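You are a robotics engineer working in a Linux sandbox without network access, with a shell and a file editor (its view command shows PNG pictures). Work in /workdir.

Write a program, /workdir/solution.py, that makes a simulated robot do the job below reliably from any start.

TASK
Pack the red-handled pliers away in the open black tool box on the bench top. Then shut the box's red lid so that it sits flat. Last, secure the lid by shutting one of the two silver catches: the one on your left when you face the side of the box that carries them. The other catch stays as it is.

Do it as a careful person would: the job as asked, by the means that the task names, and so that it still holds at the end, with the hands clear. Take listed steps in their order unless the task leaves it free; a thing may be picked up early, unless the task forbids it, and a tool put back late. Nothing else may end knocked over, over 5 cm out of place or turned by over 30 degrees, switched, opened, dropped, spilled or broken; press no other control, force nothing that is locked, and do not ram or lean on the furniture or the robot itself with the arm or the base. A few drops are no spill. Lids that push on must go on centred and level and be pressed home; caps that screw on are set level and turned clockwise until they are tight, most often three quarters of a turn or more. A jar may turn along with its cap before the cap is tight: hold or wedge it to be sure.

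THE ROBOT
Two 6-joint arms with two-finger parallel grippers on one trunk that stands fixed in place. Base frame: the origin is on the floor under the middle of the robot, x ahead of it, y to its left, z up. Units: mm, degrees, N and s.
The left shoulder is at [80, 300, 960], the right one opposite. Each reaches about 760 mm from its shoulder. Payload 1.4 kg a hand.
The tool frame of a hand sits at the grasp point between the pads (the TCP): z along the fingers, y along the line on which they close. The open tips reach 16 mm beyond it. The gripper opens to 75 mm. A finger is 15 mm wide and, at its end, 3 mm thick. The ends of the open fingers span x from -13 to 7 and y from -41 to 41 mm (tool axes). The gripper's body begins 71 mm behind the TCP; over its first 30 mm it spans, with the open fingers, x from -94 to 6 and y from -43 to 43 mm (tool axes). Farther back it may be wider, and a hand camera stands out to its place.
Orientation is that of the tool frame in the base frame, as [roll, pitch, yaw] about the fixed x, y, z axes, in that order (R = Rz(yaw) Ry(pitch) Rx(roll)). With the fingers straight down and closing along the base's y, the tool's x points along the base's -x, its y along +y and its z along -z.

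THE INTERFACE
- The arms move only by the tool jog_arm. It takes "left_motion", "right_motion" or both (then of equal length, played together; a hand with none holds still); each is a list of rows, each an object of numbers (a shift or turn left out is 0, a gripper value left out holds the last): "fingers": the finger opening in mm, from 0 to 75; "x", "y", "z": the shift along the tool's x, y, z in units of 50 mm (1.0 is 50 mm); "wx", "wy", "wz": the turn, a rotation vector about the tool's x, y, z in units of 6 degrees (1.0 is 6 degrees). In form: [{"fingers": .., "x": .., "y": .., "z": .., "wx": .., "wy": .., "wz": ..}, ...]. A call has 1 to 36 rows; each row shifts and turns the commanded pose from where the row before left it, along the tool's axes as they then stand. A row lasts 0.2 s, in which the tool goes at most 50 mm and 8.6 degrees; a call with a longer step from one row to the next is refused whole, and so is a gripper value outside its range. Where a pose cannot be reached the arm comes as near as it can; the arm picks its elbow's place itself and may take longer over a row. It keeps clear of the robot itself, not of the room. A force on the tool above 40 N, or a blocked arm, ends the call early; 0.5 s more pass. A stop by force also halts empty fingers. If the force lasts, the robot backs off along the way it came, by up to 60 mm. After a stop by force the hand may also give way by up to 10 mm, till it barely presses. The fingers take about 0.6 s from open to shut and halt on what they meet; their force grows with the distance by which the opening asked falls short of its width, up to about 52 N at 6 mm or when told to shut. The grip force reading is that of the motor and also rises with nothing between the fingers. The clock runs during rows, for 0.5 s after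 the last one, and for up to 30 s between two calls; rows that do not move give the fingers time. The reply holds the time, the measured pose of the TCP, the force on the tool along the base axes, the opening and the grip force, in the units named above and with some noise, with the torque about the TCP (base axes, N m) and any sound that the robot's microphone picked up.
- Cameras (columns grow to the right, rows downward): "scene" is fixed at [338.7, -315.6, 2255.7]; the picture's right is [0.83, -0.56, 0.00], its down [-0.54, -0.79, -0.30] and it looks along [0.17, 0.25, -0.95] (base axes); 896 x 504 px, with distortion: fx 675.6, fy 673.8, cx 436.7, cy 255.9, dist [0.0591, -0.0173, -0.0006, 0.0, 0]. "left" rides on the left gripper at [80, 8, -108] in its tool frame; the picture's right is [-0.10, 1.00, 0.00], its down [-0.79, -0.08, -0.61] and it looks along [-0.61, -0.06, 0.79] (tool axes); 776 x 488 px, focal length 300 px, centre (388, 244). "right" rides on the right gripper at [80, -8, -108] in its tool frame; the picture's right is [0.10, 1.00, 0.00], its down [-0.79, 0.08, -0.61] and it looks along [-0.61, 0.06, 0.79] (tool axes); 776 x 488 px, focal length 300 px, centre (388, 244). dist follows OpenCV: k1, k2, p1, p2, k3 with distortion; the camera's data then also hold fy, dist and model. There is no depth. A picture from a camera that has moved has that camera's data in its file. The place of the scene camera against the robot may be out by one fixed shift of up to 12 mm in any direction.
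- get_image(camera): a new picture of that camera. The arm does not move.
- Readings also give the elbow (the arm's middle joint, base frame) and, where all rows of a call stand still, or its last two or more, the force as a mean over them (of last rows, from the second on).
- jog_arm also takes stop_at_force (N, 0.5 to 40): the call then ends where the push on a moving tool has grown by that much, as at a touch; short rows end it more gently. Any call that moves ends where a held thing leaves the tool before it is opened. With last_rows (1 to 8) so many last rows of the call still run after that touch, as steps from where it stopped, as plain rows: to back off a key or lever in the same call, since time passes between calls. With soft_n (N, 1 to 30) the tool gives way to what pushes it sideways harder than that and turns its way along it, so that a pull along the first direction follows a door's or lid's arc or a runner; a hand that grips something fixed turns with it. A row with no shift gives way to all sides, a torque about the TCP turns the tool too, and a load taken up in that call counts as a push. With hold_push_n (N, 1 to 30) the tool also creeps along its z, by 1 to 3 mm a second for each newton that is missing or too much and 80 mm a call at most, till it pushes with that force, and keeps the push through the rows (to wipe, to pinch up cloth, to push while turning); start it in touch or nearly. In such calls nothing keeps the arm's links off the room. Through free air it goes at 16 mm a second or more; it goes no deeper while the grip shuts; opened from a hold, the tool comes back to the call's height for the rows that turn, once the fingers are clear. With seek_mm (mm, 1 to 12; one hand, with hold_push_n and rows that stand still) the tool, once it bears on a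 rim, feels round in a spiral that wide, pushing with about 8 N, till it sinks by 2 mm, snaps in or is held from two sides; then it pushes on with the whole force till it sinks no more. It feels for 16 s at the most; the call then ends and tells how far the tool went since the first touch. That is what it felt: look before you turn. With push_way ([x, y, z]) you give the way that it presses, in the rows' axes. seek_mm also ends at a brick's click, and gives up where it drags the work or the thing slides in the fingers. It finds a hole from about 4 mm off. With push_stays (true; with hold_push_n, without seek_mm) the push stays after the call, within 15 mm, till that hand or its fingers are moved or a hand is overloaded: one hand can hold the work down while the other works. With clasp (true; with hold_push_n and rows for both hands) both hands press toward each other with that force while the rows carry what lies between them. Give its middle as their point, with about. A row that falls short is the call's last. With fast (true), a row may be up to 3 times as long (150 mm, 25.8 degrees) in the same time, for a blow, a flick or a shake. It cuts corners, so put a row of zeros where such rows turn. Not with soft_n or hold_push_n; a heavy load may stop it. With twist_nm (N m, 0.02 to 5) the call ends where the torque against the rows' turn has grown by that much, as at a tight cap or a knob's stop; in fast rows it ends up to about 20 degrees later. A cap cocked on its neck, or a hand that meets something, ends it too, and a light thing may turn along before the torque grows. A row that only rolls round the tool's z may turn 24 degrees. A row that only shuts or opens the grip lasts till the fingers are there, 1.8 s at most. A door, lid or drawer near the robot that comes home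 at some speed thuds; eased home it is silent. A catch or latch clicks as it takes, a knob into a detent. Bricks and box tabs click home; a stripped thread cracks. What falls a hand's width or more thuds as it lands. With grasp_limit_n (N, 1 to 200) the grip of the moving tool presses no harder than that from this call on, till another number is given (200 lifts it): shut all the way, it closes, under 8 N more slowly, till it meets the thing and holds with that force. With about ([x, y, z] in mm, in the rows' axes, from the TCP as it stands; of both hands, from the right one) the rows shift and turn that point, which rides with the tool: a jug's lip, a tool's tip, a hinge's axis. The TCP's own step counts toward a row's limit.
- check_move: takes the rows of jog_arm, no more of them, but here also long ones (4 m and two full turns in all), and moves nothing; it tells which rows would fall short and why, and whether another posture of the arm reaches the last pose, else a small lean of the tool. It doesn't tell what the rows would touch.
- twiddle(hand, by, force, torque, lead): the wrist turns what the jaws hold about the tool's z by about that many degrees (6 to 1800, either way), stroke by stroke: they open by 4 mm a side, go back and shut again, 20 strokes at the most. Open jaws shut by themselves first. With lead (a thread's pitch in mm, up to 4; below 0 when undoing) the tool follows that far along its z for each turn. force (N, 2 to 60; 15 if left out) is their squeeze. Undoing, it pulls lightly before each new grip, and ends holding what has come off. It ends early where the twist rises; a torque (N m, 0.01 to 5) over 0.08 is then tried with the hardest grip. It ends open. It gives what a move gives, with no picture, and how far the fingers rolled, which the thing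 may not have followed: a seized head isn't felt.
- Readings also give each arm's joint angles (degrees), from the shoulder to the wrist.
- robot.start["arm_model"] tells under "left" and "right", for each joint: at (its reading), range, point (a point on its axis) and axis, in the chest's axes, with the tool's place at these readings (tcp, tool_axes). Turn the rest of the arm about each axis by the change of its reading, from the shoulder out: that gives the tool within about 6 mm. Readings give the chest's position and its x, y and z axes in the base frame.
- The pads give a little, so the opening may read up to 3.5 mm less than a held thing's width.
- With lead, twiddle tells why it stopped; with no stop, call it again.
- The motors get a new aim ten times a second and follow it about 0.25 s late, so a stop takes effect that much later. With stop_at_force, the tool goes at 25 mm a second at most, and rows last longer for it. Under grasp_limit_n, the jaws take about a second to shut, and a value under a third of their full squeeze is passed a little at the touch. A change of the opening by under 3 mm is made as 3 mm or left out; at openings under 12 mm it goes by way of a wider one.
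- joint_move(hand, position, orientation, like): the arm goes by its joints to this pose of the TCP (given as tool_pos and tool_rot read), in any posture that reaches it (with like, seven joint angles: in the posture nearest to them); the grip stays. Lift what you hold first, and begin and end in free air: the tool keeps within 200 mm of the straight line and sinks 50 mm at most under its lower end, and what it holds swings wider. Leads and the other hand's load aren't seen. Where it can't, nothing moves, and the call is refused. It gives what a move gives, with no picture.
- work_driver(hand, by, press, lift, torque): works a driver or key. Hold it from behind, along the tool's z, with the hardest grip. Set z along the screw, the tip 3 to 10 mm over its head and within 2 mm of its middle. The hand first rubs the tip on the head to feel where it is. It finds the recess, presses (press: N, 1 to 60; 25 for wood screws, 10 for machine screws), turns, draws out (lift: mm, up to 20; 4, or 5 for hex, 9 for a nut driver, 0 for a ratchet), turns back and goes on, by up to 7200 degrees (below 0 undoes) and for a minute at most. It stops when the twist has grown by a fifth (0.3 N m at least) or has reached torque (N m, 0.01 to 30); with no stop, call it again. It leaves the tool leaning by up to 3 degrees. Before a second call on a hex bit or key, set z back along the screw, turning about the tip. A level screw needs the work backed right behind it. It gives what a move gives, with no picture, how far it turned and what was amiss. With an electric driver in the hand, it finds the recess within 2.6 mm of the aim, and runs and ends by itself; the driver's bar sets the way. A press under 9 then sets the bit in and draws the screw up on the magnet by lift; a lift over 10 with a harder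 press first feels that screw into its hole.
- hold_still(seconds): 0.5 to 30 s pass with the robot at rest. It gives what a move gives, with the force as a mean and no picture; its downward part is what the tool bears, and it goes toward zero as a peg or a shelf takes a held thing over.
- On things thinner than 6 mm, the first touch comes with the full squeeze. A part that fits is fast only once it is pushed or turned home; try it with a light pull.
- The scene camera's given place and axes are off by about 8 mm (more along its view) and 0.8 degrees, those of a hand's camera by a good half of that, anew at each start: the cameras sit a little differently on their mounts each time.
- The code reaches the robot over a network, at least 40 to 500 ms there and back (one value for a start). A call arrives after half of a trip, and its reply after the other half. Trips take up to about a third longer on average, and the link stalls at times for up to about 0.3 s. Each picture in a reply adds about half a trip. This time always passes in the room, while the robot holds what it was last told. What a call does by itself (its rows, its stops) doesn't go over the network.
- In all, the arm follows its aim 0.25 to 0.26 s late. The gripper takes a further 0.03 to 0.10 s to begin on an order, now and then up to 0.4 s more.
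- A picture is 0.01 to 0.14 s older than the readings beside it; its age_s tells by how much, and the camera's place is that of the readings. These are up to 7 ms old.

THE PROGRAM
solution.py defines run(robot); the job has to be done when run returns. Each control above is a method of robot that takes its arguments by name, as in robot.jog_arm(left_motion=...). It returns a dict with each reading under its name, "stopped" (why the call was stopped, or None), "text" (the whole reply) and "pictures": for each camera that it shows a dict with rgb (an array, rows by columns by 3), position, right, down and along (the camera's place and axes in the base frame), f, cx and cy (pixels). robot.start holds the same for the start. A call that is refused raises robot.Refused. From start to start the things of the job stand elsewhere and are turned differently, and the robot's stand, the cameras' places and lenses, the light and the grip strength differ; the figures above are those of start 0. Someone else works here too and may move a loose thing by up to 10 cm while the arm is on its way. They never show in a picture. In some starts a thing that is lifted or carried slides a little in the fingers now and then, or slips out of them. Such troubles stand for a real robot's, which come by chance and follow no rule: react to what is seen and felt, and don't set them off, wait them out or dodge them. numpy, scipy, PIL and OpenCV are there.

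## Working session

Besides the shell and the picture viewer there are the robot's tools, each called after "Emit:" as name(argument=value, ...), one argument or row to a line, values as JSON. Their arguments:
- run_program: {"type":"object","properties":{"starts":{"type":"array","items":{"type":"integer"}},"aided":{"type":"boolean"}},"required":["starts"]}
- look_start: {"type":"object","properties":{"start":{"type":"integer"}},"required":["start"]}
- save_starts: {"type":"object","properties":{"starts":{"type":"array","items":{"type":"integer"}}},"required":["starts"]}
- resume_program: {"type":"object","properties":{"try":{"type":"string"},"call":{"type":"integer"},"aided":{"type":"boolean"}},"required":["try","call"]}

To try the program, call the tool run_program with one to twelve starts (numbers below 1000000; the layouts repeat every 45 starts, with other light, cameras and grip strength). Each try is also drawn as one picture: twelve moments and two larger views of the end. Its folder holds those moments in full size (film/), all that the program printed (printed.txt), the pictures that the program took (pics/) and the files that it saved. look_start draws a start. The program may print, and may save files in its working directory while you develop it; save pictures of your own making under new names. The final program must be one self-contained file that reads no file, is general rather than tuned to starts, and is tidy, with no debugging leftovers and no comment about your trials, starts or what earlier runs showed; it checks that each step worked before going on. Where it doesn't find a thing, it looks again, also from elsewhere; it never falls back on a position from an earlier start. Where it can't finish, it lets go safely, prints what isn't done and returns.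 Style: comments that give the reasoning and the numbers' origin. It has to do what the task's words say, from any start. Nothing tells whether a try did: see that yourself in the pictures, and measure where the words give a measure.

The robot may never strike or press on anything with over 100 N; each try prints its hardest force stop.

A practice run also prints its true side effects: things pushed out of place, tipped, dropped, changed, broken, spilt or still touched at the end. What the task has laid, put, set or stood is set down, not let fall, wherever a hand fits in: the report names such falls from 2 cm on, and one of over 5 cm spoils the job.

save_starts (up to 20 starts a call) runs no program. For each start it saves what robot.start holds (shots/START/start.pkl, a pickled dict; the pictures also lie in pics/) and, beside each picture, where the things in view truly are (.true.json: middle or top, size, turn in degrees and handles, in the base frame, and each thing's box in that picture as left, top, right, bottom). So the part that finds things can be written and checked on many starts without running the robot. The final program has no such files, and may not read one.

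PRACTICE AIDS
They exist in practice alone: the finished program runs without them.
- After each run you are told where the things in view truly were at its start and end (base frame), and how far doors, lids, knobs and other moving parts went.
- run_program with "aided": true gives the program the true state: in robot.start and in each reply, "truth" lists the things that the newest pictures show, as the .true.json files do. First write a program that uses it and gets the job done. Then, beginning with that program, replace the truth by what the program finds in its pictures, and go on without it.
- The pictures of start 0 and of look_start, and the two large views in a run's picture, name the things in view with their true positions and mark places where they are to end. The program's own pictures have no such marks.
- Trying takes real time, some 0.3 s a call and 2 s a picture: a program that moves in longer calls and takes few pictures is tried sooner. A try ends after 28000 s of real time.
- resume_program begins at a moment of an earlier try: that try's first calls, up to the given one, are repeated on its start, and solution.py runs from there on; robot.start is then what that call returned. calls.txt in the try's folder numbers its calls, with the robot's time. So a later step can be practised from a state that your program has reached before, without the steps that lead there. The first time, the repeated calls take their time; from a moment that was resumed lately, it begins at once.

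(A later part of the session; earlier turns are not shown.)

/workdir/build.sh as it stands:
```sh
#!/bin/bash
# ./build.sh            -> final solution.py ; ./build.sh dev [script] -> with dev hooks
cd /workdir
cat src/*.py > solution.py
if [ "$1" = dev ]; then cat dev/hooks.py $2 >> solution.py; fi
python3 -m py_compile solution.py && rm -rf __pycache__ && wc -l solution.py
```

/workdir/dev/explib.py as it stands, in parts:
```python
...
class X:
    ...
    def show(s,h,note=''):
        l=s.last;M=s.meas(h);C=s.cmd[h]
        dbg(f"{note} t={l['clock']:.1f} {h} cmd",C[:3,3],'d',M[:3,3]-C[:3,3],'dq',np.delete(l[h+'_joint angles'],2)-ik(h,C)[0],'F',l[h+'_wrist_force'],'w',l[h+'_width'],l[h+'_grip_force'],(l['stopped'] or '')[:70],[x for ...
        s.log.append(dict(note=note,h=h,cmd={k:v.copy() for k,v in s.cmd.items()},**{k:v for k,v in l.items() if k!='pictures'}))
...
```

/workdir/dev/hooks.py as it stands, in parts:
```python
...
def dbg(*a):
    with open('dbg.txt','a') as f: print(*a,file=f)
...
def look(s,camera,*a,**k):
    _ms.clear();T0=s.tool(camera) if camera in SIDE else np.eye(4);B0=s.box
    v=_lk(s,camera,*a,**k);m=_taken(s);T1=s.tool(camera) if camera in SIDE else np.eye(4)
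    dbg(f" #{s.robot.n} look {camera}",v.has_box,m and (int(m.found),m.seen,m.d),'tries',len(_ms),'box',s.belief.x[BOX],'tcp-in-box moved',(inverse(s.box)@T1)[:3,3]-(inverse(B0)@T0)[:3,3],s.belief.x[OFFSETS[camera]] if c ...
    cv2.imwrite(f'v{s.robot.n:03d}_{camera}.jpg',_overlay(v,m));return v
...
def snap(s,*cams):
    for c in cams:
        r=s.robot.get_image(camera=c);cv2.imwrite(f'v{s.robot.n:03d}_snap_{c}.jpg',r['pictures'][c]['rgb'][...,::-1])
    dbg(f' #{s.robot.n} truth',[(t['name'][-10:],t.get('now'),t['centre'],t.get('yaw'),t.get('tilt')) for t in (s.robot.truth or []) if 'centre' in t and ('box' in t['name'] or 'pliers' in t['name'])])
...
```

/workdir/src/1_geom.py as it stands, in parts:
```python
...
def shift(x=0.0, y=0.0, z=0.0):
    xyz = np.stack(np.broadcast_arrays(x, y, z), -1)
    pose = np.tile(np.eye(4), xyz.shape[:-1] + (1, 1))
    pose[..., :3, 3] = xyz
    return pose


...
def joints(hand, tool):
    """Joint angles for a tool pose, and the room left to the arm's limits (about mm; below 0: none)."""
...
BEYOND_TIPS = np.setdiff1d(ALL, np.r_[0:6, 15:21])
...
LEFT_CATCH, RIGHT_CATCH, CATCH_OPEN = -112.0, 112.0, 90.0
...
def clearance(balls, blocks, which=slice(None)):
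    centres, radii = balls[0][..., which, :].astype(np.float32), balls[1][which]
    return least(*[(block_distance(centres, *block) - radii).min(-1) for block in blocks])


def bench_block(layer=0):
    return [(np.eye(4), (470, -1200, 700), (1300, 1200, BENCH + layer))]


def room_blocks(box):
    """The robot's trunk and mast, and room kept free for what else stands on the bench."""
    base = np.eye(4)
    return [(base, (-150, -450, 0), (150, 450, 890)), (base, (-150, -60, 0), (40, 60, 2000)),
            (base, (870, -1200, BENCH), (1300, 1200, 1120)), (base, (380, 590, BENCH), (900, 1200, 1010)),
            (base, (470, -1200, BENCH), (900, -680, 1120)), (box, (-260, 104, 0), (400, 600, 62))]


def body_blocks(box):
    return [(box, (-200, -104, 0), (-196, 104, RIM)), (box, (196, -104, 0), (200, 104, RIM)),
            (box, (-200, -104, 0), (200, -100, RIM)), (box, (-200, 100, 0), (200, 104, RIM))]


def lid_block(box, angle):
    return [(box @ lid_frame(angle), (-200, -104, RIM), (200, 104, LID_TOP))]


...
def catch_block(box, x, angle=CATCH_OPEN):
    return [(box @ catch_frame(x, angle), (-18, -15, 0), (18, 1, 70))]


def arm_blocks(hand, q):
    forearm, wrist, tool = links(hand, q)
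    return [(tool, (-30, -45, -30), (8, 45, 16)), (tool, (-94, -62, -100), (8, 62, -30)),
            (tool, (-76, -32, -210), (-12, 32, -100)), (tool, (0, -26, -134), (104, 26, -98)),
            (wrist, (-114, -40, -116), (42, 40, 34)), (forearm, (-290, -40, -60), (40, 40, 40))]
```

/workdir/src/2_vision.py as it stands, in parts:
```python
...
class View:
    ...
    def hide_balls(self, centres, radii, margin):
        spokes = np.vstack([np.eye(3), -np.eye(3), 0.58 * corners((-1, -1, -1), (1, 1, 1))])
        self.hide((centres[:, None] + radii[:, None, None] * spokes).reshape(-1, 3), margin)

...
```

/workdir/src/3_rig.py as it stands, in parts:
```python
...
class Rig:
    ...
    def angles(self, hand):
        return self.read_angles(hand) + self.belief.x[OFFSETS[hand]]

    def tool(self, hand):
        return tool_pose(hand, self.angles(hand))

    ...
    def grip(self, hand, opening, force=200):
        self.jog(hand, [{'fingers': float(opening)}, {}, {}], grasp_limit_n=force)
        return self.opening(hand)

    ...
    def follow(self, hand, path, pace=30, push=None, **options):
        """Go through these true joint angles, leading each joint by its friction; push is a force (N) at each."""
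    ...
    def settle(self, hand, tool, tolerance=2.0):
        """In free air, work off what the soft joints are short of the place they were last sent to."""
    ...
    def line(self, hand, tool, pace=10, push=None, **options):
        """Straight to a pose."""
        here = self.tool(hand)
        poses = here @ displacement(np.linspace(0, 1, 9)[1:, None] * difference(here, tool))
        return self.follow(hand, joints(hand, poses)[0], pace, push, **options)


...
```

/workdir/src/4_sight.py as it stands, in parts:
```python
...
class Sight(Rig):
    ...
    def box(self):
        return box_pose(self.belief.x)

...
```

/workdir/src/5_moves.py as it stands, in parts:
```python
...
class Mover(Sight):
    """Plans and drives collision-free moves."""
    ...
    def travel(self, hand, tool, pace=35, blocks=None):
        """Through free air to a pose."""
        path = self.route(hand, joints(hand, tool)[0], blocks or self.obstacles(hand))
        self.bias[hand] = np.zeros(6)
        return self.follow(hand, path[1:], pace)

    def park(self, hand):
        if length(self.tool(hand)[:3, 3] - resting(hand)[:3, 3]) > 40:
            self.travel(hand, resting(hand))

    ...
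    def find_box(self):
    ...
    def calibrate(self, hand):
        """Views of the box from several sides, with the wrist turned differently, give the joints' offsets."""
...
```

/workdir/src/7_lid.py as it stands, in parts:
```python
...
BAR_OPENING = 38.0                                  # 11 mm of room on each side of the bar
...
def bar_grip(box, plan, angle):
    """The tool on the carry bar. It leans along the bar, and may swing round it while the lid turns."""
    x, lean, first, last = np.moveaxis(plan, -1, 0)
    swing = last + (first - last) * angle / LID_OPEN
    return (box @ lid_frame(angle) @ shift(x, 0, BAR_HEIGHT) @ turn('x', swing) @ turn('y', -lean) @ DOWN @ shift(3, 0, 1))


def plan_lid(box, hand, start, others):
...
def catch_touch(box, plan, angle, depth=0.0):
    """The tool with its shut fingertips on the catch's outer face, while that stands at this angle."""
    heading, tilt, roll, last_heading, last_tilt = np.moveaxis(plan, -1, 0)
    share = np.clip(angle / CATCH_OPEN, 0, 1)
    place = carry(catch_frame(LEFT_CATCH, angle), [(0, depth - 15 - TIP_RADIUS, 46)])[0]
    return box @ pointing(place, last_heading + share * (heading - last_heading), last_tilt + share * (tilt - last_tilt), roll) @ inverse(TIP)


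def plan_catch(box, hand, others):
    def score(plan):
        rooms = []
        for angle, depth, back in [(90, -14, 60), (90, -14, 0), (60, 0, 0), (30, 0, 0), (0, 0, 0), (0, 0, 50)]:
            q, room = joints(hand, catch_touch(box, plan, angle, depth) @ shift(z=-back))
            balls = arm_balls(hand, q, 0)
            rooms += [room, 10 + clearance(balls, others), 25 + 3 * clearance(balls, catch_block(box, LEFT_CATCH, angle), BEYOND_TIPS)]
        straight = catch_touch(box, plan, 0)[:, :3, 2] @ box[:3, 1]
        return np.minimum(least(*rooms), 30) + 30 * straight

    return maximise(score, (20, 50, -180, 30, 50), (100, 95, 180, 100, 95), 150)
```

Emit:
run_program(
  starts=[9,12],
  aided=true,
)

```text
start 9: the program ran to its end; ended at 157 s after 90 calls; force stops 0; side effects: none; picture: runs/008_start9/film.png
truly, at the start (base frame, mm): pliers middle [591.0, -258.0, 868.0], turned -106.0 degrees; tool box top [667.0, 71.0, 863.0], turned 7.0 degrees; tool box lid middle [645.0, 245.0, 1078.0], turned to 105.0 degrees (shut 0.0, open 105.0); tool box left catch middle [574.0, -85.0, 939.0], turned to 90.0 degrees (shut 0.0, open 90.0); oily hose clamp middle [630.0, -426.0, 866.0], turned 0.0 degrees; rubber mallet middle [600.0, 500.0, 889.0], turned -80.0 degrees; oily hose clamp middle [630.0, -556.0, 866.0], turned 0.0 degrees; tool box middle [667.0, 71.0, 921.0], turned 7.0 degrees
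truly, at the end (base frame, mm): pliers middle [591.0, -258.0, 868.0], turned -106.0 degrees; tool box lid middle [698.0, 58.0, 1026.0], turned to -0.0 degrees (shut 0.0, open 105.0); tool box left catch middle [586.0, -60.0, 985.0], turned to 3.6 degrees (shut 0.0, open 90.0); rubber mallet middle [600.0, 500.0, 889.0], turned -80.0 degrees; oily hose clamp middle [630.0, -426.0, 866.0], turned 0.0 degrees
truly, parts that move: tool box lid turns from 0 (shut) to 105 (open) degrees: 105 at the start, -0 to 105 on the way, -0 at the end; tool box left catch turns from 0 (shut) to 90 (open) degrees: 90 at the start, 3 to 90 on the way, 3.6 at the end; tool box right catch turns from 0 (shut) to 90 (open) degrees: 90 at the start, 90 to 90 on the way, 90 at the end

start 12: the program ran to its end; ended at 180 s after 91 calls; force stops 0; side effects: none; picture: runs/008_start12/film.png
truly, at the start (base frame, mm): pliers middle [640.0, -130.0, 868.0], turned -17.0 degrees; tool box top [684.0, 144.0, 863.0], turned 0.0 degrees; tool box lid middle [683.0, 319.0, 1078.0], turned to 105.0 degrees (shut 0.0, open 105.0); tool box left catch middle [573.0, 0.0, 939.0], turned to 90.0 degrees (shut 0.0, open 90.0); oily hose clamp middle [630.0, -426.0, 866.0], turned 0.0 degrees; rubber mallet middle [600.0, 500.0, 889.0], turned -80.0 degrees; oily hose clamp middle [630.0, -556.0, 866.0], turned 0.0 degrees; tool box middle [684.0, 144.0, 921.0], turned 0.0 degrees; greasy bearing middle [550.0, -700.0, 866.0], turned 0.0 degrees
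truly, at the end (base frame, mm): pliers middle [640.0, -130.0, 868.0], turned -17.0 degrees; tool box lid middle [686.0, 141.0, 1026.0], turned to -0.0 degrees (shut 0.0, open 105.0); tool box left catch middle [557.0, 42.0, 985.0], turned to 3.6 degrees (shut 0.0, open 90.0); rubber mallet middle [600.0, 500.0, 889.0], turned -80.0 degrees; oily hose clamp middle [630.0, -426.0, 866.0], turned 0.0 degrees
truly, parts that move: tool box lid turns from 0 (shut) to 105 (open) degrees: 105 at the start, -0 to 105 on the way, -0 at the end; tool box left catch turns from 0 (shut) to 90 (open) degrees: 90 at the start, 2.6 to 90 on the way, 3.6 at the end; tool box right catch turns from 0 (shut) to 90 (open) degrees: 90 at the start, 90 to 90 on the way, 90 at the end
```

```bash
cd /workdir; f=runs/008_start9/dbg.txt; n=$(grep -n "lid plan" $f | cut -d: -f1); tail -n +$n $f | sed -e "s/('pliers'[^)]*), //" -e 's/, None, None//g' -e "s/('tool box'[^)]*)//" -e "s/('ight catch[^)]*)//" -e 's/dq \[[^]]*\]//' | cut -c1-170; grep -E "STOP|push|^a |grip" runs/008_start12/dbg.txt | cut -c1-200; ls runs/008_start9/*.jpg | xargs -n1 basename | tr '\n' ' '
```

```text
lid plan [-45.   49.3   7.2 -28. ] 24.337249524339605
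   #20 grip left (38.0,) {} -> 38.1 0.0
   #21 t=56 l to [ 561.7  292.7 1053.4] err [-0.8 -0.7  1.2]  F [-0.2, 0.8, 4.5] w 38.1 
 #22 look left True (112, 119, array([-0.6, -0.3,  0.6,  0.6, -0.2, -0.2])) tries 1 box [677.5  47.3   5.5] tcp-in-box moved [ 1.1  0.8 -0.9] [ 1.6  0.1 -0.3 -3.7 -1.4  0
   #23 t=58 l to [ 586.4  275.6 1056.1] err [-1.8 -0.3  0.8]  F [-4.2, 0.2, 1.5] w 38.1 
   #23 settle 0x err [-1.8 -0.3  0.8]
   #24 t=60 l to [ 610.9  258.4 1058.8] err [-1.6  0.1  0.8]  F [-5.4, -0.6, 0.3] w 38.1 
   #24 settle 0x err [-1.6  0.1  0.8]
 #25 truth [('ol box lid', 105.0, [645.0, 245.0, 1078.0]), ('left catch', 90.0, [574.0, -85.0, 939.0]), , ]
   #26 grip left (0, 20) {} -> 13.8 16.5
 #27 truth [('ol box lid', 105.0, [645.0, 245.0, 1078.0]), ('left catch', 90.0, [574.0, -85.0, 939.0]), , ]
   #28 t=67 l to [ 613.2  234.1 1084.9] err [  1.4  13.2 -13.9]  F [-2.1, 3.5, -4.0] w 13.5 
a 90 [ 97.1 135.2]
 #29 truth [('ol box lid', 99.3, [648.0, 234.0, 1084.0]), ('left catch', 90.0, [575.0, -86.0, 939.0]), , ]
   #30 t=70 l to [ 616.1  203.9 1103.8] err [ 1.8  9.2 -5.3]  F [-0.1, 3.0, -3.3] w 13.8 
a 75 [ 78.4 135.9]
 #31 truth [('ol box lid', 80.9, [653.0, 199.0, 1098.0]), ('left catch', 90.0, [575.0, -86.0, 939.0]), , ]
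   #32 grip left (34,) {} -> 33.8 0.2
 #33 truth [('ol box lid', 85.4, [652.0, 208.0, 1096.0]), ('left catch', 90.0, [575.0, -86.0, 939.0]), , ]
   #34 grip left (0, 20) {} -> 13.5 15.8
   #35 t=77 l to [ 619.4  169.7 1114.2] err [ 0.5  5.3 -7.9]  F [-9.5, 0.7, -3.8] w 13.2 
a 60 [ 61.8 130.1]
 #36 truth [('ol box lid', 68.0, [655.0, 173.0, 1101.0]), ('left catch', 90.0, [575.0, -86.0, 939.0]), , ]
   #37 t=80 l to [ 622.8  134.  1115.3] err [ 0.9  2.  -4.8]  F [-8.7, 1.6, -5.1] w 13.2 
a 45 [ 44.5 132.1]
 #38 truth [('ol box lid', 51.0, [660.0, 139.0, 1095.0]), ('left catch', 90.0, [575.0, -86.0, 939.0]), , ]
   #39 t=83 l to [ 626.1   99.2 1107.1] err [ 1.1  3.2 -2.3]  F [-4.6, 0.7, -4.0] w 13.2 
a 30 [ 29.8 134.1]
 #40 truth [('ol box lid', 36.1, [663.0, 112.0, 1082.0]), ('left catch', 90.0, [575.0, -86.0, 939.0]), , ]
   #41 left STOP/TEXT None ['heard: thud']
   #41 grip left (34,) {} -> 34.0 0.2
 #42 truth [('ol box lid', -0.0, [669.0, 66.0, 1026.0]), ('left catch', 90.0, [574.0, -85.0, 939.0]), , ]
   #43 grip left (0, 20) {} -> 0.0 31.2
   #44 t=90 l to [ 629.1   67.7 1090.1] err [-1.1  1.1  0.5]  F [-7.1, 2.6, -3.4] w 0.0 
a 15 [ 14.4 137.3]
 #45 truth [('ol box lid', -0.0, [669.0, 66.0, 1026.0]), ('left catch', 90.0, [574.0, -85.0, 939.0]), , ]
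   #46 t=92 l to [ 630.9   49.5 1074.4] err [-0.6  6.3  5.5]  F [-1.0, 1.4, 1.0] w 0.0 
a 5 [  7.3 137.2]
 #47 truth [('ol box lid', -0.0, [669.0, 66.0, 1026.0]), ('left catch', 90.0, [574.0, -85.0, 939.0]), , ]
   #48 t=95 l to [ 631.6   41.6 1065.4] err [ 1.4 11.3  7.9]  F [-1.1, 2.1, 1.0] w 0.0 
a 0 [  4.4 134.8]
 #49 truth [('ol box lid', -0.0, [669.0, 66.0, 1026.0]), ('left catch', 90.0, [574.0, -86.0, 939.0]), , ]
   #50 t=97 l to [ 632.2   35.7 1057.7] err [ 3.3 15.4 11.8]  F [4.5, 1.3, 6.2] w 0.0 
a -4 [  2.7 133.6]
 #51 truth [('ol box lid', -0.0, [669.0, 66.0, 1026.0]), ('left catch', 90.0, [575.0, -86.0, 939.0]), , ]
catch plan [31.2 75.9 55.3 77.4 76.6] 57.747782090089935
   #52 grip right (0,) {} -> 0.0 37.0
   #53 t=103 r to [ 525.4 -157.8  930.3] err [-0.6  0.6  1.8]  F [-0.2, 0.4, 2.1] w 0.0 
 #54 look right True (75, 89, array([-0.1, -0.4, -0.6, -0.1, -0.3, -0.1])) tries 1 box [677.4  47.1   5.4] tcp-in-box moved [0.3 0.4 0.9] [-1.8  0.7  0.1  1.2  1.8 -0.1]
   #55 t=106 r to [ 571.9 -123.2  915.7] err [-3.9 -5.6 -2.1]  F [-7.0, -4.7, 1.9] w 0.0 
   #59 settle 4x err [-0.2 -1.  -2.6]
 #60 truth [('ol box lid', -0.0, [679.0, 70.0, 1026.0]), ('left catch', 90.0, [590.0, -85.0, 939.0]), , ]
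   #61 t=115 r to [ 573.1 -127.8  942.3] err [ -4.8   1.7 -11.7]  F [-7.9, -3.0, -0.9] w 0.0 
c 75
 #62 truth [('ol box lid', -0.0, [679.0, 70.0, 1026.0]), ('left catch', 78.4, [591.0, -87.0, 946.0]), , ]
   #63 t=117 r to [ 574.2 -129.   955.3] err [-4.9  4.  -0.9]  F [-8.2, -2.5, -0.3] w 0.0 
c 60
 #64 truth [('ol box lid', -0.0, [680.0, 70.0, 1026.0]), ('left catch', 54.7, [592.0, -86.0, 962.0]), , ]
   #65 t=120 r to [ 575.1 -126.7  968. ] err [1.7 6.3 4. ]  F [-5.3, -0.2, -0.3] w 0.0 
c 45
 #66 truth [('ol box lid', -0.0, [680.0, 70.0, 1026.0]), ('left catch', 33.4, [591.0, -80.0, 974.0]), , ]
   #67 t=122 r to [ 575.8 -121.   979.4] err [3.1 6.6 4.9]  F [-5.4, -0.4, -1.0] w 0.0 
c 30
 #68 truth [('ol box lid', -0.0, [680.0, 70.0, 1026.0]), ('left catch', 16.1, [590.0, -72.0, 982.0]), , ]
   #69 t=124 r to [ 576.3 -112.4  988.8] err [3.4 5.2 4.7]  F [-7.6, -1.8, -1.5] w 0.0 
c 15
 #70 truth [('ol box lid', -0.0, [680.0, 70.0, 1026.0]), ('left catch', 3.5, [589.0, -65.0, 985.0]), , ]
   #71 t=127 r to [ 576.6 -101.5  995.6] err [ 5.5 -4.1 -0.2]  F [4.1, -4.6, 0.3] w 0.0 
c 0
 #72 truth [('ol box lid', -0.0, [680.0, 70.0, 1026.0]), ('left catch', 3.4, [589.0, -65.0, 985.0]), , ]
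   #73 t=129 r to [ 576.6 -101.5  995.6] err [ 4.9 -0.3 -0.3]  F [4.2, -8.7, 1.1] w 0.0 ('push', [-0.0, 5.0, 0.0])
 #74 truth [('ol box lid', -0.0, [680.0, 71.0, 1026.0]), ('left catch', 3.3, [588.0, -63.0, 986.0]), , ]
   #75 t=131 r to [ 576.6 -101.5  995.6] err [ 1.5 12.1  0.2]  F [3.8, -7.6, -0.5] w 0.0 ('push', [-1.0, 10.0, 0.0])
 #76 truth [('ol box lid', -0.0, [681.0, 80.0, 1026.0]), ('left catch', 3.2, [585.0, -52.0, 986.0]), , ]
   #77 t=134 r to [ 576.6 -101.5  995.6] err [-2.2 21.1  0.6]  F [6.5, -10.2, 0.1] w 0.0 ('push', [-1.0, 15.0, 0.0])
 #78 truth [('ol box lid', -0.0, [682.0, 85.0, 1026.0]), ('left catch', 3.0, [582.0, -44.0, 986.0]), , ]
   #79 t=136 r to [ 576.6 -101.5  995.6] err [-9.3 34.1  1.1]  F [3.1, -9.4, 0.1] w 0.0 ('push', [-2.0, 20.0, 0.0])
 #80 truth [('ol box lid', -0.0, [684.0, 93.0, 1026.0]), ('left catch', 3.0, [578.0, -31.0, 986.0]), , ]
   #81 t=138 r to [ 576.6 -101.5  995.6] err [-28.7  61.5   1.1]  F [-1.9, -11.0, -1.8] w 0.0 ('push', [-3.0, 28.0, 0.0])
 #82 truth [('ol box lid', -0.0, [688.0, 102.0, 1026.0]), ('left catch', 3.0, [566.0, -6.0, 986.0]), , ]
   #83 t=143 r to [ 570.5 -149.8 1007.2] err [0.6 8.5 5. ]  F [-7.0, 1.9, -1.2] w 0.0 
 #85 truth [('ol box lid', -0.0, [690.0, 80.0, 1026.0]), ('left catch', 3.6, [572.0, -32.0, 985.0]), , ]
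   #86 grip left (38.0,) {} -> 37.5 0.1
   #87 t=148 l to [ 590.3   71.5 1099.4] err [ -2.7   1.5 -17.5]  F [-0.6, 0.6, -4.1] w 38.1 
   #88 t=153 l to [ 270.  340. 1010.] err [-0.9 -1.5 -0.2]  F [0.9, -0.3, 0.7] w 38.1 
   #89 t=157 r to [ 270. -340. 1010.] err [-2.4  0.2  0.5]  F [2.2, -0.3, 1.2] w 0.0 
 #90 look scene True (128, 191, array([-0.3,  0. , -0. ,  0.2, -0.1,  4.9])) tries 8 box [707.9  34.4  -1.9] tcp-in-box moved [-27.6 -75.4   0. ] 
 #90 truth [('ol box lid', -0.0, [698.0, 58.0, 1026.0]), ('left catch', 3.6, [586.0, -60.0, 985.0])]
   #5 grip right (75.0,) {} -> 75.0 0.0
   #13 grip left (75.0,) {} -> 75.0 0.0
   #20 grip left (38.0,) {} -> 38.1 0.0
   #27 grip left (0, 20) {} -> 13.6 18.3
a 90 [ 98.1 135.8]
a 75 [ 78.7 136.4]
   #33 grip left (34,) {} -> 33.5 0.1
   #35 grip left (0, 20) {} -> 13.3 16.9
a 60 [ 63.2 130.3]
a 45 [ 43.4 131.4]
a 30 [ 24.9 132.1]
   #42 left STOP/TEXT None ['heard: thud']
   #42 grip left (34,) {} -> 34.1 0.0
   #44 grip left (0, 20) {} -> 0.0 13.6
a 15 [ 14.  138.5]
a 5 [  3.6 130.9]
a 0 [  3.2 130.7]
a -4 [  2.2 127.7]
   #53 grip right (0,) {} -> 0.0 40.3
   #74 t=147 r to [572.4  12.6 992.9] err [-2.4  1.1 -0.3] dq [ 0.2  0.2 -0.1 -0.4 -0.7  0.3] F [-2.3, -7.1, 0.6] w 0.0 ('push', [-0.0, 5.0, 0.0])
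   #76 t=150 r to [572.4  12.6 992.9] err [-4.9  8.5  0.2] dq [ 1.   0.1  0.  -0.5  0.1  0.3] F [5.9, -7.7, 0.4] w 0.0 ('push', [-0.0, 10.0, 0.0])
   #78 t=153 r to [572.4  12.6 992.9] err [-11.2  23.3   0.2] dq [ 2.6 -0.1  0.1  0.3  1.2 -0.5] F [7.6, -7.4, -0.4] w 0.0 ('push', [-0.0, 15.0, 0.0])
   #80 t=155 r to [572.4  12.6 992.9] err [-16.9  35.5   0.1] dq [ 3.9 -0.1 -0.   0.3  1.9 -0.4] F [1.8, -10.1, -0.1] w 0.0 ('push', [-0.0, 20.0, 0.0])
   #82 t=158 r to [572.4  12.6 992.9] err [-33.8  60.8  -1.2] dq [ 6.9  0.1  0.2 -0.3  2.6 -0.2] F [-0.8, -11.7, 0.6] w 0.0 ('push', [-1.0, 28.0, 0.0])
   #87 grip left (38.0,) {} -> 37.5 0.1
v001_scene.jpg v004_scene.jpg v007_right.jpg v009_right.jpg v011_right.jpg v015_left.jpg v017_left.jpg v019_left.jpg v022_left.jpg v025_snap_left.jpg v027_snap_left.jpg v029_snap_scene.jpg v031_snap_scene.jpg v033_snap_scene.jpg v036_snap_scene.jpg v038_snap_scene.jpg v040_snap_scene.jpg v042_snap_scene.jpg v045_snap_scene.jpg v047_snap_scene.jpg v049_snap_scene.jpg v051_snap_scene.jpg v054_right.jpg v060_snap_right.jpg v062_snap_right.jpg v064_snap_right.jpg v066_snap_right.jpg v068_snap_right.jpg v070_snap_right.jpg v072_snap_right.jpg v074_snap_right.jpg v076_snap_right.jpg v078_snap_right.jpg v080_snap_right.jpg v082_snap_right.jpg v084_snap_right.jpg v085_snap_scene.jpg v090_scene.jpg 
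```

View /workdir/runs/008_start9/film.png

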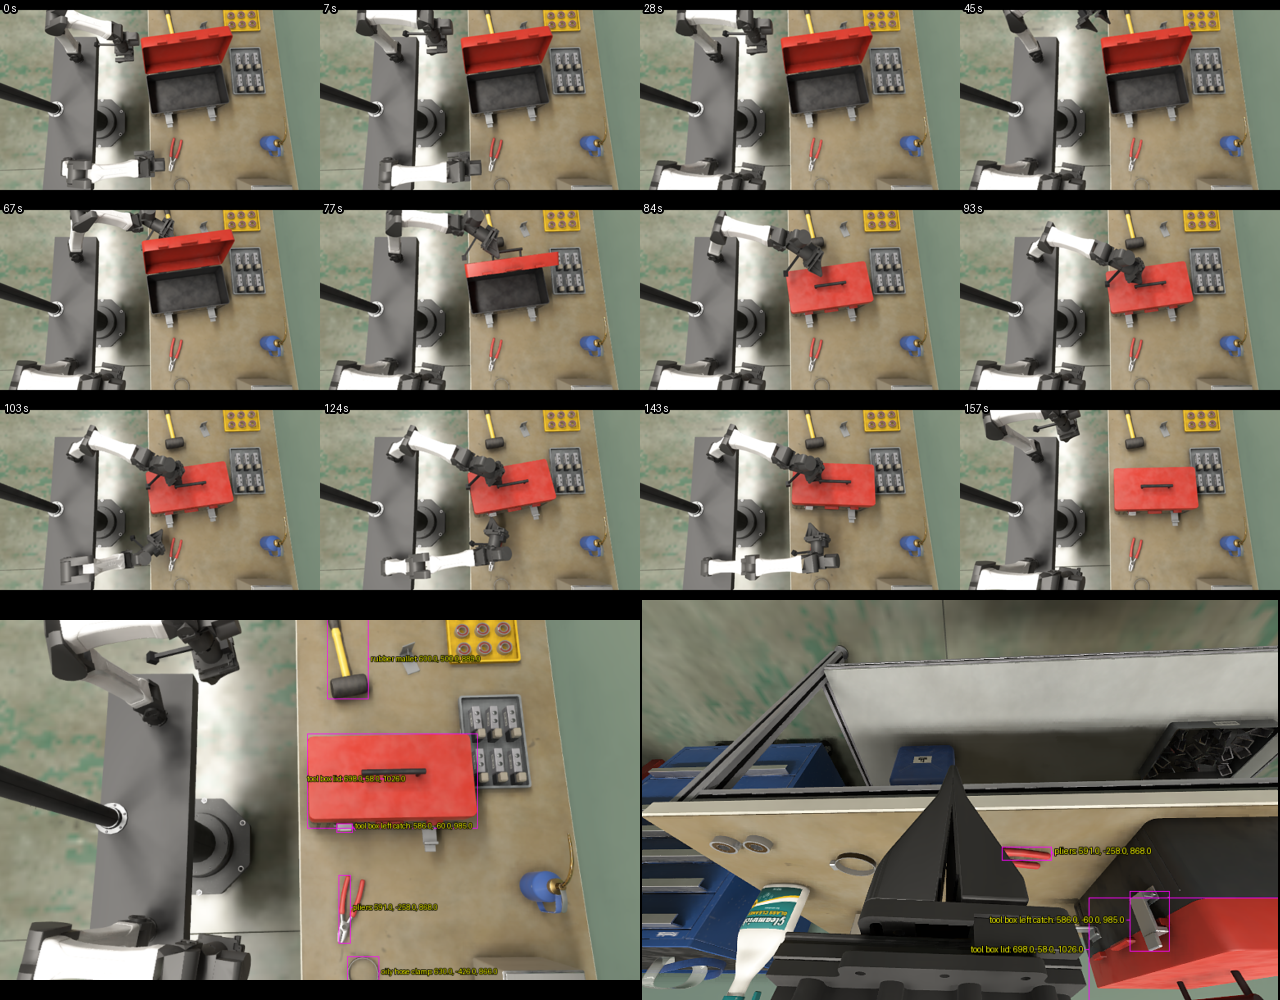

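```bash
cd /workdir; r=runs/008_start9; python3 - <<'E'
import cv2,numpy as np
r='/workdir/runs/008_start9/'
ims=[]
for n in ('054_right','060_snap_right','062_snap_right','066_snap_right','070_snap_right','076_snap_right','084_snap_right','025_snap_left','027_snap_left'):
    im=cv2.imread(r+'v'+n+'.jpg')[0:340,130:640];im=(255*(im/255.)**.8).astype(np.uint8);cv2.putText(im,n,(2,14),0,.5,(0,255,255));ims.append(im)
cv2.imwrite('/workdir/pics/a.png',np.vstack([np.hstack(ims[i:i+3]) for i in (0,3,6)]))
E
```

```text
(no output)
```

View /workdir/pics/a.png

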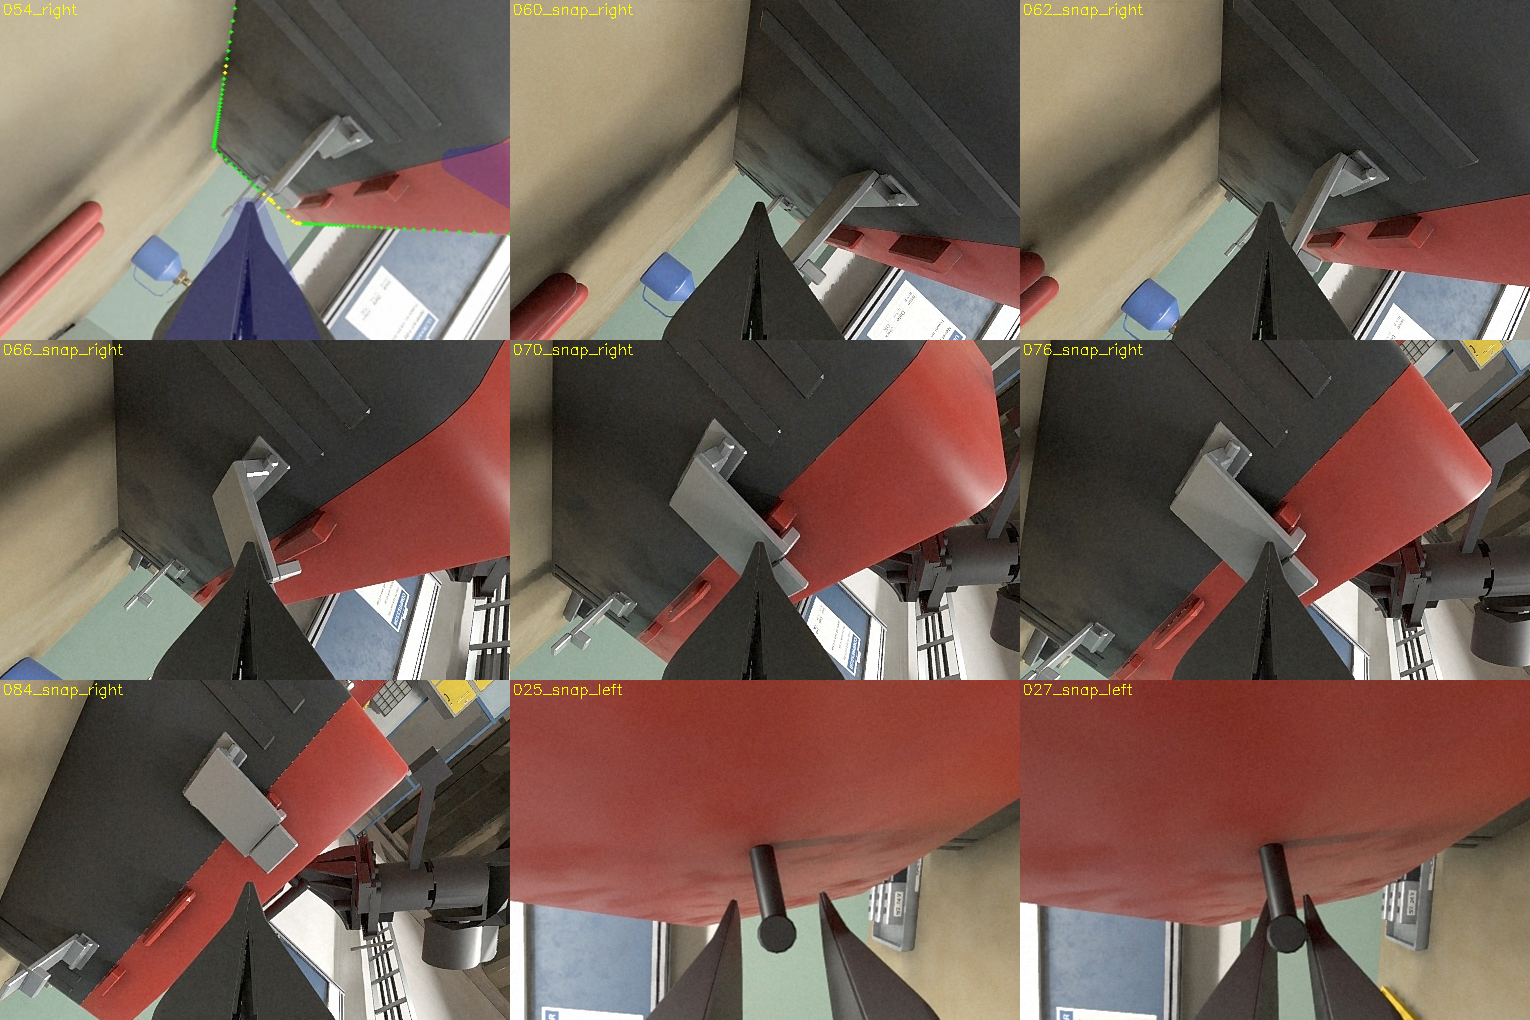

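```bash
cd /workdir
python3 - <<'E'
s=open('src/7_lid.py').read()
s=s.replace("25 + 3 * clearance(balls, catch_block(box, LEFT_CATCH, angle), BEYOND_TIPS)","10 + 2 * clearance(balls, catch_block(box, LEFT_CATCH, angle), BEYOND_TIPS)").replace("(90, -14, 60), (90, -14, 0)","(90, -20, 60), (90, -20, 0)").replace("(20, 50, -180, 30, 50)","(50, 50, -180, 30, 50)")
open('src/7_lid.py','w').write(s)
E
cat > dev/x3.py <<'E'
def run(robot):
    m=Mover(robot);m.find_box()
    for h in ('right','left'):
        m.calibrate(h)
        if h=='right': m.park(h)
    h='left';o=bench_block(20)+room_blocks(m.box)+body_blocks(m.box)
    p,v=plan_lid(m.box,h,105,o);dbg('lid plan',p,v)
    m.grip(h,BAR_OPENING)
    m.travel(h,bar_grip(m.box,p,105)@shift(z=-60));m.look(h)
    T=bar_grip(m.box,p,105)@shift(z=3);m.line(h,T);m.settle(h,T)
    m.grip(h,0,25)
    m.follow(h,joints(h,bar_grip(m.box,p,np.linspace(105,-5,23)))[0],6)
    m.lid=0;m.grip(h,0);m.look('scene');snap(m)
    g='right';qh=m.angles(h)
    c,w=plan_catch(m.box,g,o+lid_block(m.box,0)+catch_block(m.box,RIGHT_CATCH)+arm_blocks(h,m.angles(h)));dbg('catch plan',c,w)
    m.grip(g,0)
    m.travel(g,catch_touch(m.box,c,90,-20)@shift(z=-60));m.look(g)
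    T=catch_touch(m.box,c,90,-20);m.line(g,T);snap(m,g)
    m.follow(g,[joints(g,catch_touch(m.box,c,b))[0] for b in np.linspace(90,0,13)],6);snap(m,g)
    y=m.box[:3,1];q=joints(g,catch_touch(m.box,c,0))[0]
    for f in (5,10,15,20,25,30,35):
        m.follow(h,[qh],10,push=-.5*f*y+(0,0,-.7*f))
        m.follow(g,[q],6,push=f*y);snap(m,g)
    for f in (20,10,0):
        m.follow(g,[q],10,push=f*y);m.follow(h,[qh],10,push=-.5*f*y+(0,0,-.7*f))
    m.line(g,catch_touch(m.box,c,0)@shift(z=-50));snap(m,g,'scene')
    m.grip(h,BAR_OPENING);m.line(h,m.tool(h)@shift(z=-60));m.catch=0;m.park(h);m.park(g);m.look('scene');snap(m)
E
./build.sh dev dev/x3.py; timeout 200 python3 dev/sim.py 9; grep -E "plan|^a " /tmp/dry/dbg.txt | head -12
cat > show.sh <<'E'
#!/bin/bash
# show.sh run from-pattern [width]
f=/workdir/runs/$1/dbg.txt; n=$(grep -n -m1 "$2" $f | cut -d: -f1)
tail -n +${n:-1} $f | sed -e 's/, None, None//g' -e "s/('tool box'[^)]*),*//" -e "s/('ight catch[^)]*),*//" -e 's/dq \[[^]]*\]//' -e 's/, array([^)]*)//' -e 's/  */ /g' -e 's/\.0\([],]\)/\1/g' | cut -c1-${3:-150}
E
chmod +x show.sh
```

```text
1032 solution.py
9 dry ok 9.1
lid plan [-45.   48.5  10.  -20.3] 29.614544270438692
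catch plan [77.3 72.6 69.5 70.6 85.7] 52.8836122238379
```

Emit:
run_program(
  starts=[9,12],
  aided=true,
)

```text
start 9: the program ran to its end; ended at 180 s after 70 calls; force stops 0; side effects: none; picture: runs/009_start9/film.png
truly, at the start (base frame, mm): pliers middle [591.0, -258.0, 868.0], turned -106.0 degrees; tool box top [667.0, 71.0, 863.0], turned 7.0 degrees; tool box lid middle [645.0, 245.0, 1078.0], turned to 105.0 degrees (shut 0.0, open 105.0); tool box left catch middle [574.0, -85.0, 939.0], turned to 90.0 degrees (shut 0.0, open 90.0); oily hose clamp middle [630.0, -426.0, 866.0], turned 0.0 degrees; rubber mallet middle [600.0, 500.0, 889.0], turned -80.0 degrees; oily hose clamp middle [630.0, -556.0, 866.0], turned 0.0 degrees; tool box middle [667.0, 71.0, 921.0], turned 7.0 degrees
truly, at the end (base frame, mm): pliers middle [591.0, -258.0, 868.0], turned -106.0 degrees; tool box lid middle [669.0, 56.0, 1026.0], turned to -0.0 degrees (shut 0.0, open 105.0); tool box left catch middle [569.0, -74.0, 985.0], turned to 3.6 degrees (shut 0.0, open 90.0); rubber mallet middle [600.0, 500.0, 889.0], turned -80.0 degrees; oily hose clamp middle [630.0, -426.0, 866.0], turned 0.0 degrees
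truly, parts that move: tool box lid turns from 0 (shut) to 105 (open) degrees: 105 at the start, -0 to 105 on the way, -0 at the end; tool box left catch turns from 0 (shut) to 90 (open) degrees: 90 at the start, 3.4 to 90 on the way, 3.6 at the end; tool box right catch turns from 0 (shut) to 90 (open) degrees: 90 at the start, 90 to 90 on the way, 90 at the end

start 12: the program ran to its end; ended at 201 s after 77 calls; force stops 0; side effects: none; picture: runs/009_start12/film.png
truly, at the start (base frame, mm): pliers middle [640.0, -130.0, 868.0], turned -17.0 degrees; tool box top [684.0, 144.0, 863.0], turned 0.0 degrees; tool box lid middle [683.0, 319.0, 1078.0], turned to 105.0 degrees (shut 0.0, open 105.0); tool box left catch middle [573.0, 0.0, 939.0], turned to 90.0 degrees (shut 0.0, open 90.0); oily hose clamp middle [630.0, -426.0, 866.0], turned 0.0 degrees; rubber mallet middle [600.0, 500.0, 889.0], turned -80.0 degrees; oily hose clamp middle [630.0, -556.0, 866.0], turned 0.0 degrees; tool box middle [684.0, 144.0, 921.0], turned 0.0 degrees; greasy bearing middle [550.0, -700.0, 866.0], turned 0.0 degrees
truly, at the end (base frame, mm): pliers middle [640.0, -130.0, 868.0], turned -17.0 degrees; tool box lid middle [685.0, 129.0, 1026.0], turned to -0.0 degrees (shut 0.0, open 105.0); tool box left catch middle [573.0, 10.0, 985.0], turned to 3.6 degrees (shut 0.0, open 90.0); rubber mallet middle [600.0, 500.0, 889.0], turned -80.0 degrees; oily hose clamp middle [630.0, -426.0, 866.0], turned 0.0 degrees; oily hose clamp middle [630.0, -556.0, 866.0], turned 0.0 degrees; greasy bearing middle [550.0, -700.0, 866.0], turned 0.0 degrees
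truly, parts that move: tool box lid turns from 0 (shut) to 105 (open) degrees: 105 at the start, -0 to 105 on the way, -0 at the end; tool box left catch turns from 0 (shut) to 90 (open) degrees: 90 at the start, 2.4 to 90 on the way, 3.6 at the end; tool box right catch turns from 0 (shut) to 90 (open) degrees: 90 at the start, 90 to 90 on the way, 90 at the end
```

```bash
cd /workdir && ls && ls src dev && wc -l src/*.py
```

```text
build.sh
dev
pics
runs
shots
show.sh
solution.py
src
start0
summ.py
summ2.py
dev:
C.pkl
V.pkl
base.py
coll.py
dog.py
e1.py
e2.py
e3.py
explib.py
fake.py
fit.pkl
hooks.py
k0.py
kin.py
mont.py
sim.py
t1.py
t10.py
t11.py
t12.py
t13.py
t14.py
t15.py
t16.py
t17.py
t18.py
t19.py
t2.py
t20.py
t21.py
t22.py
t23.py
t24.py
t3.py
t4.py
t5.py
t6.py
t7.py
t8.py
t9.py
vis.py
viz.py
x1.py
x2.py
x3.py

src:
1_geom.py
2_vision.py
3_rig.py
4_sight.py
5_moves.py
7_lid.py
  261 src/1_geom.py
  252 src/2_vision.py
  173 src/3_rig.py
   76 src/4_sight.py
  119 src/5_moves.py
   47 src/7_lid.py
  928 total
```

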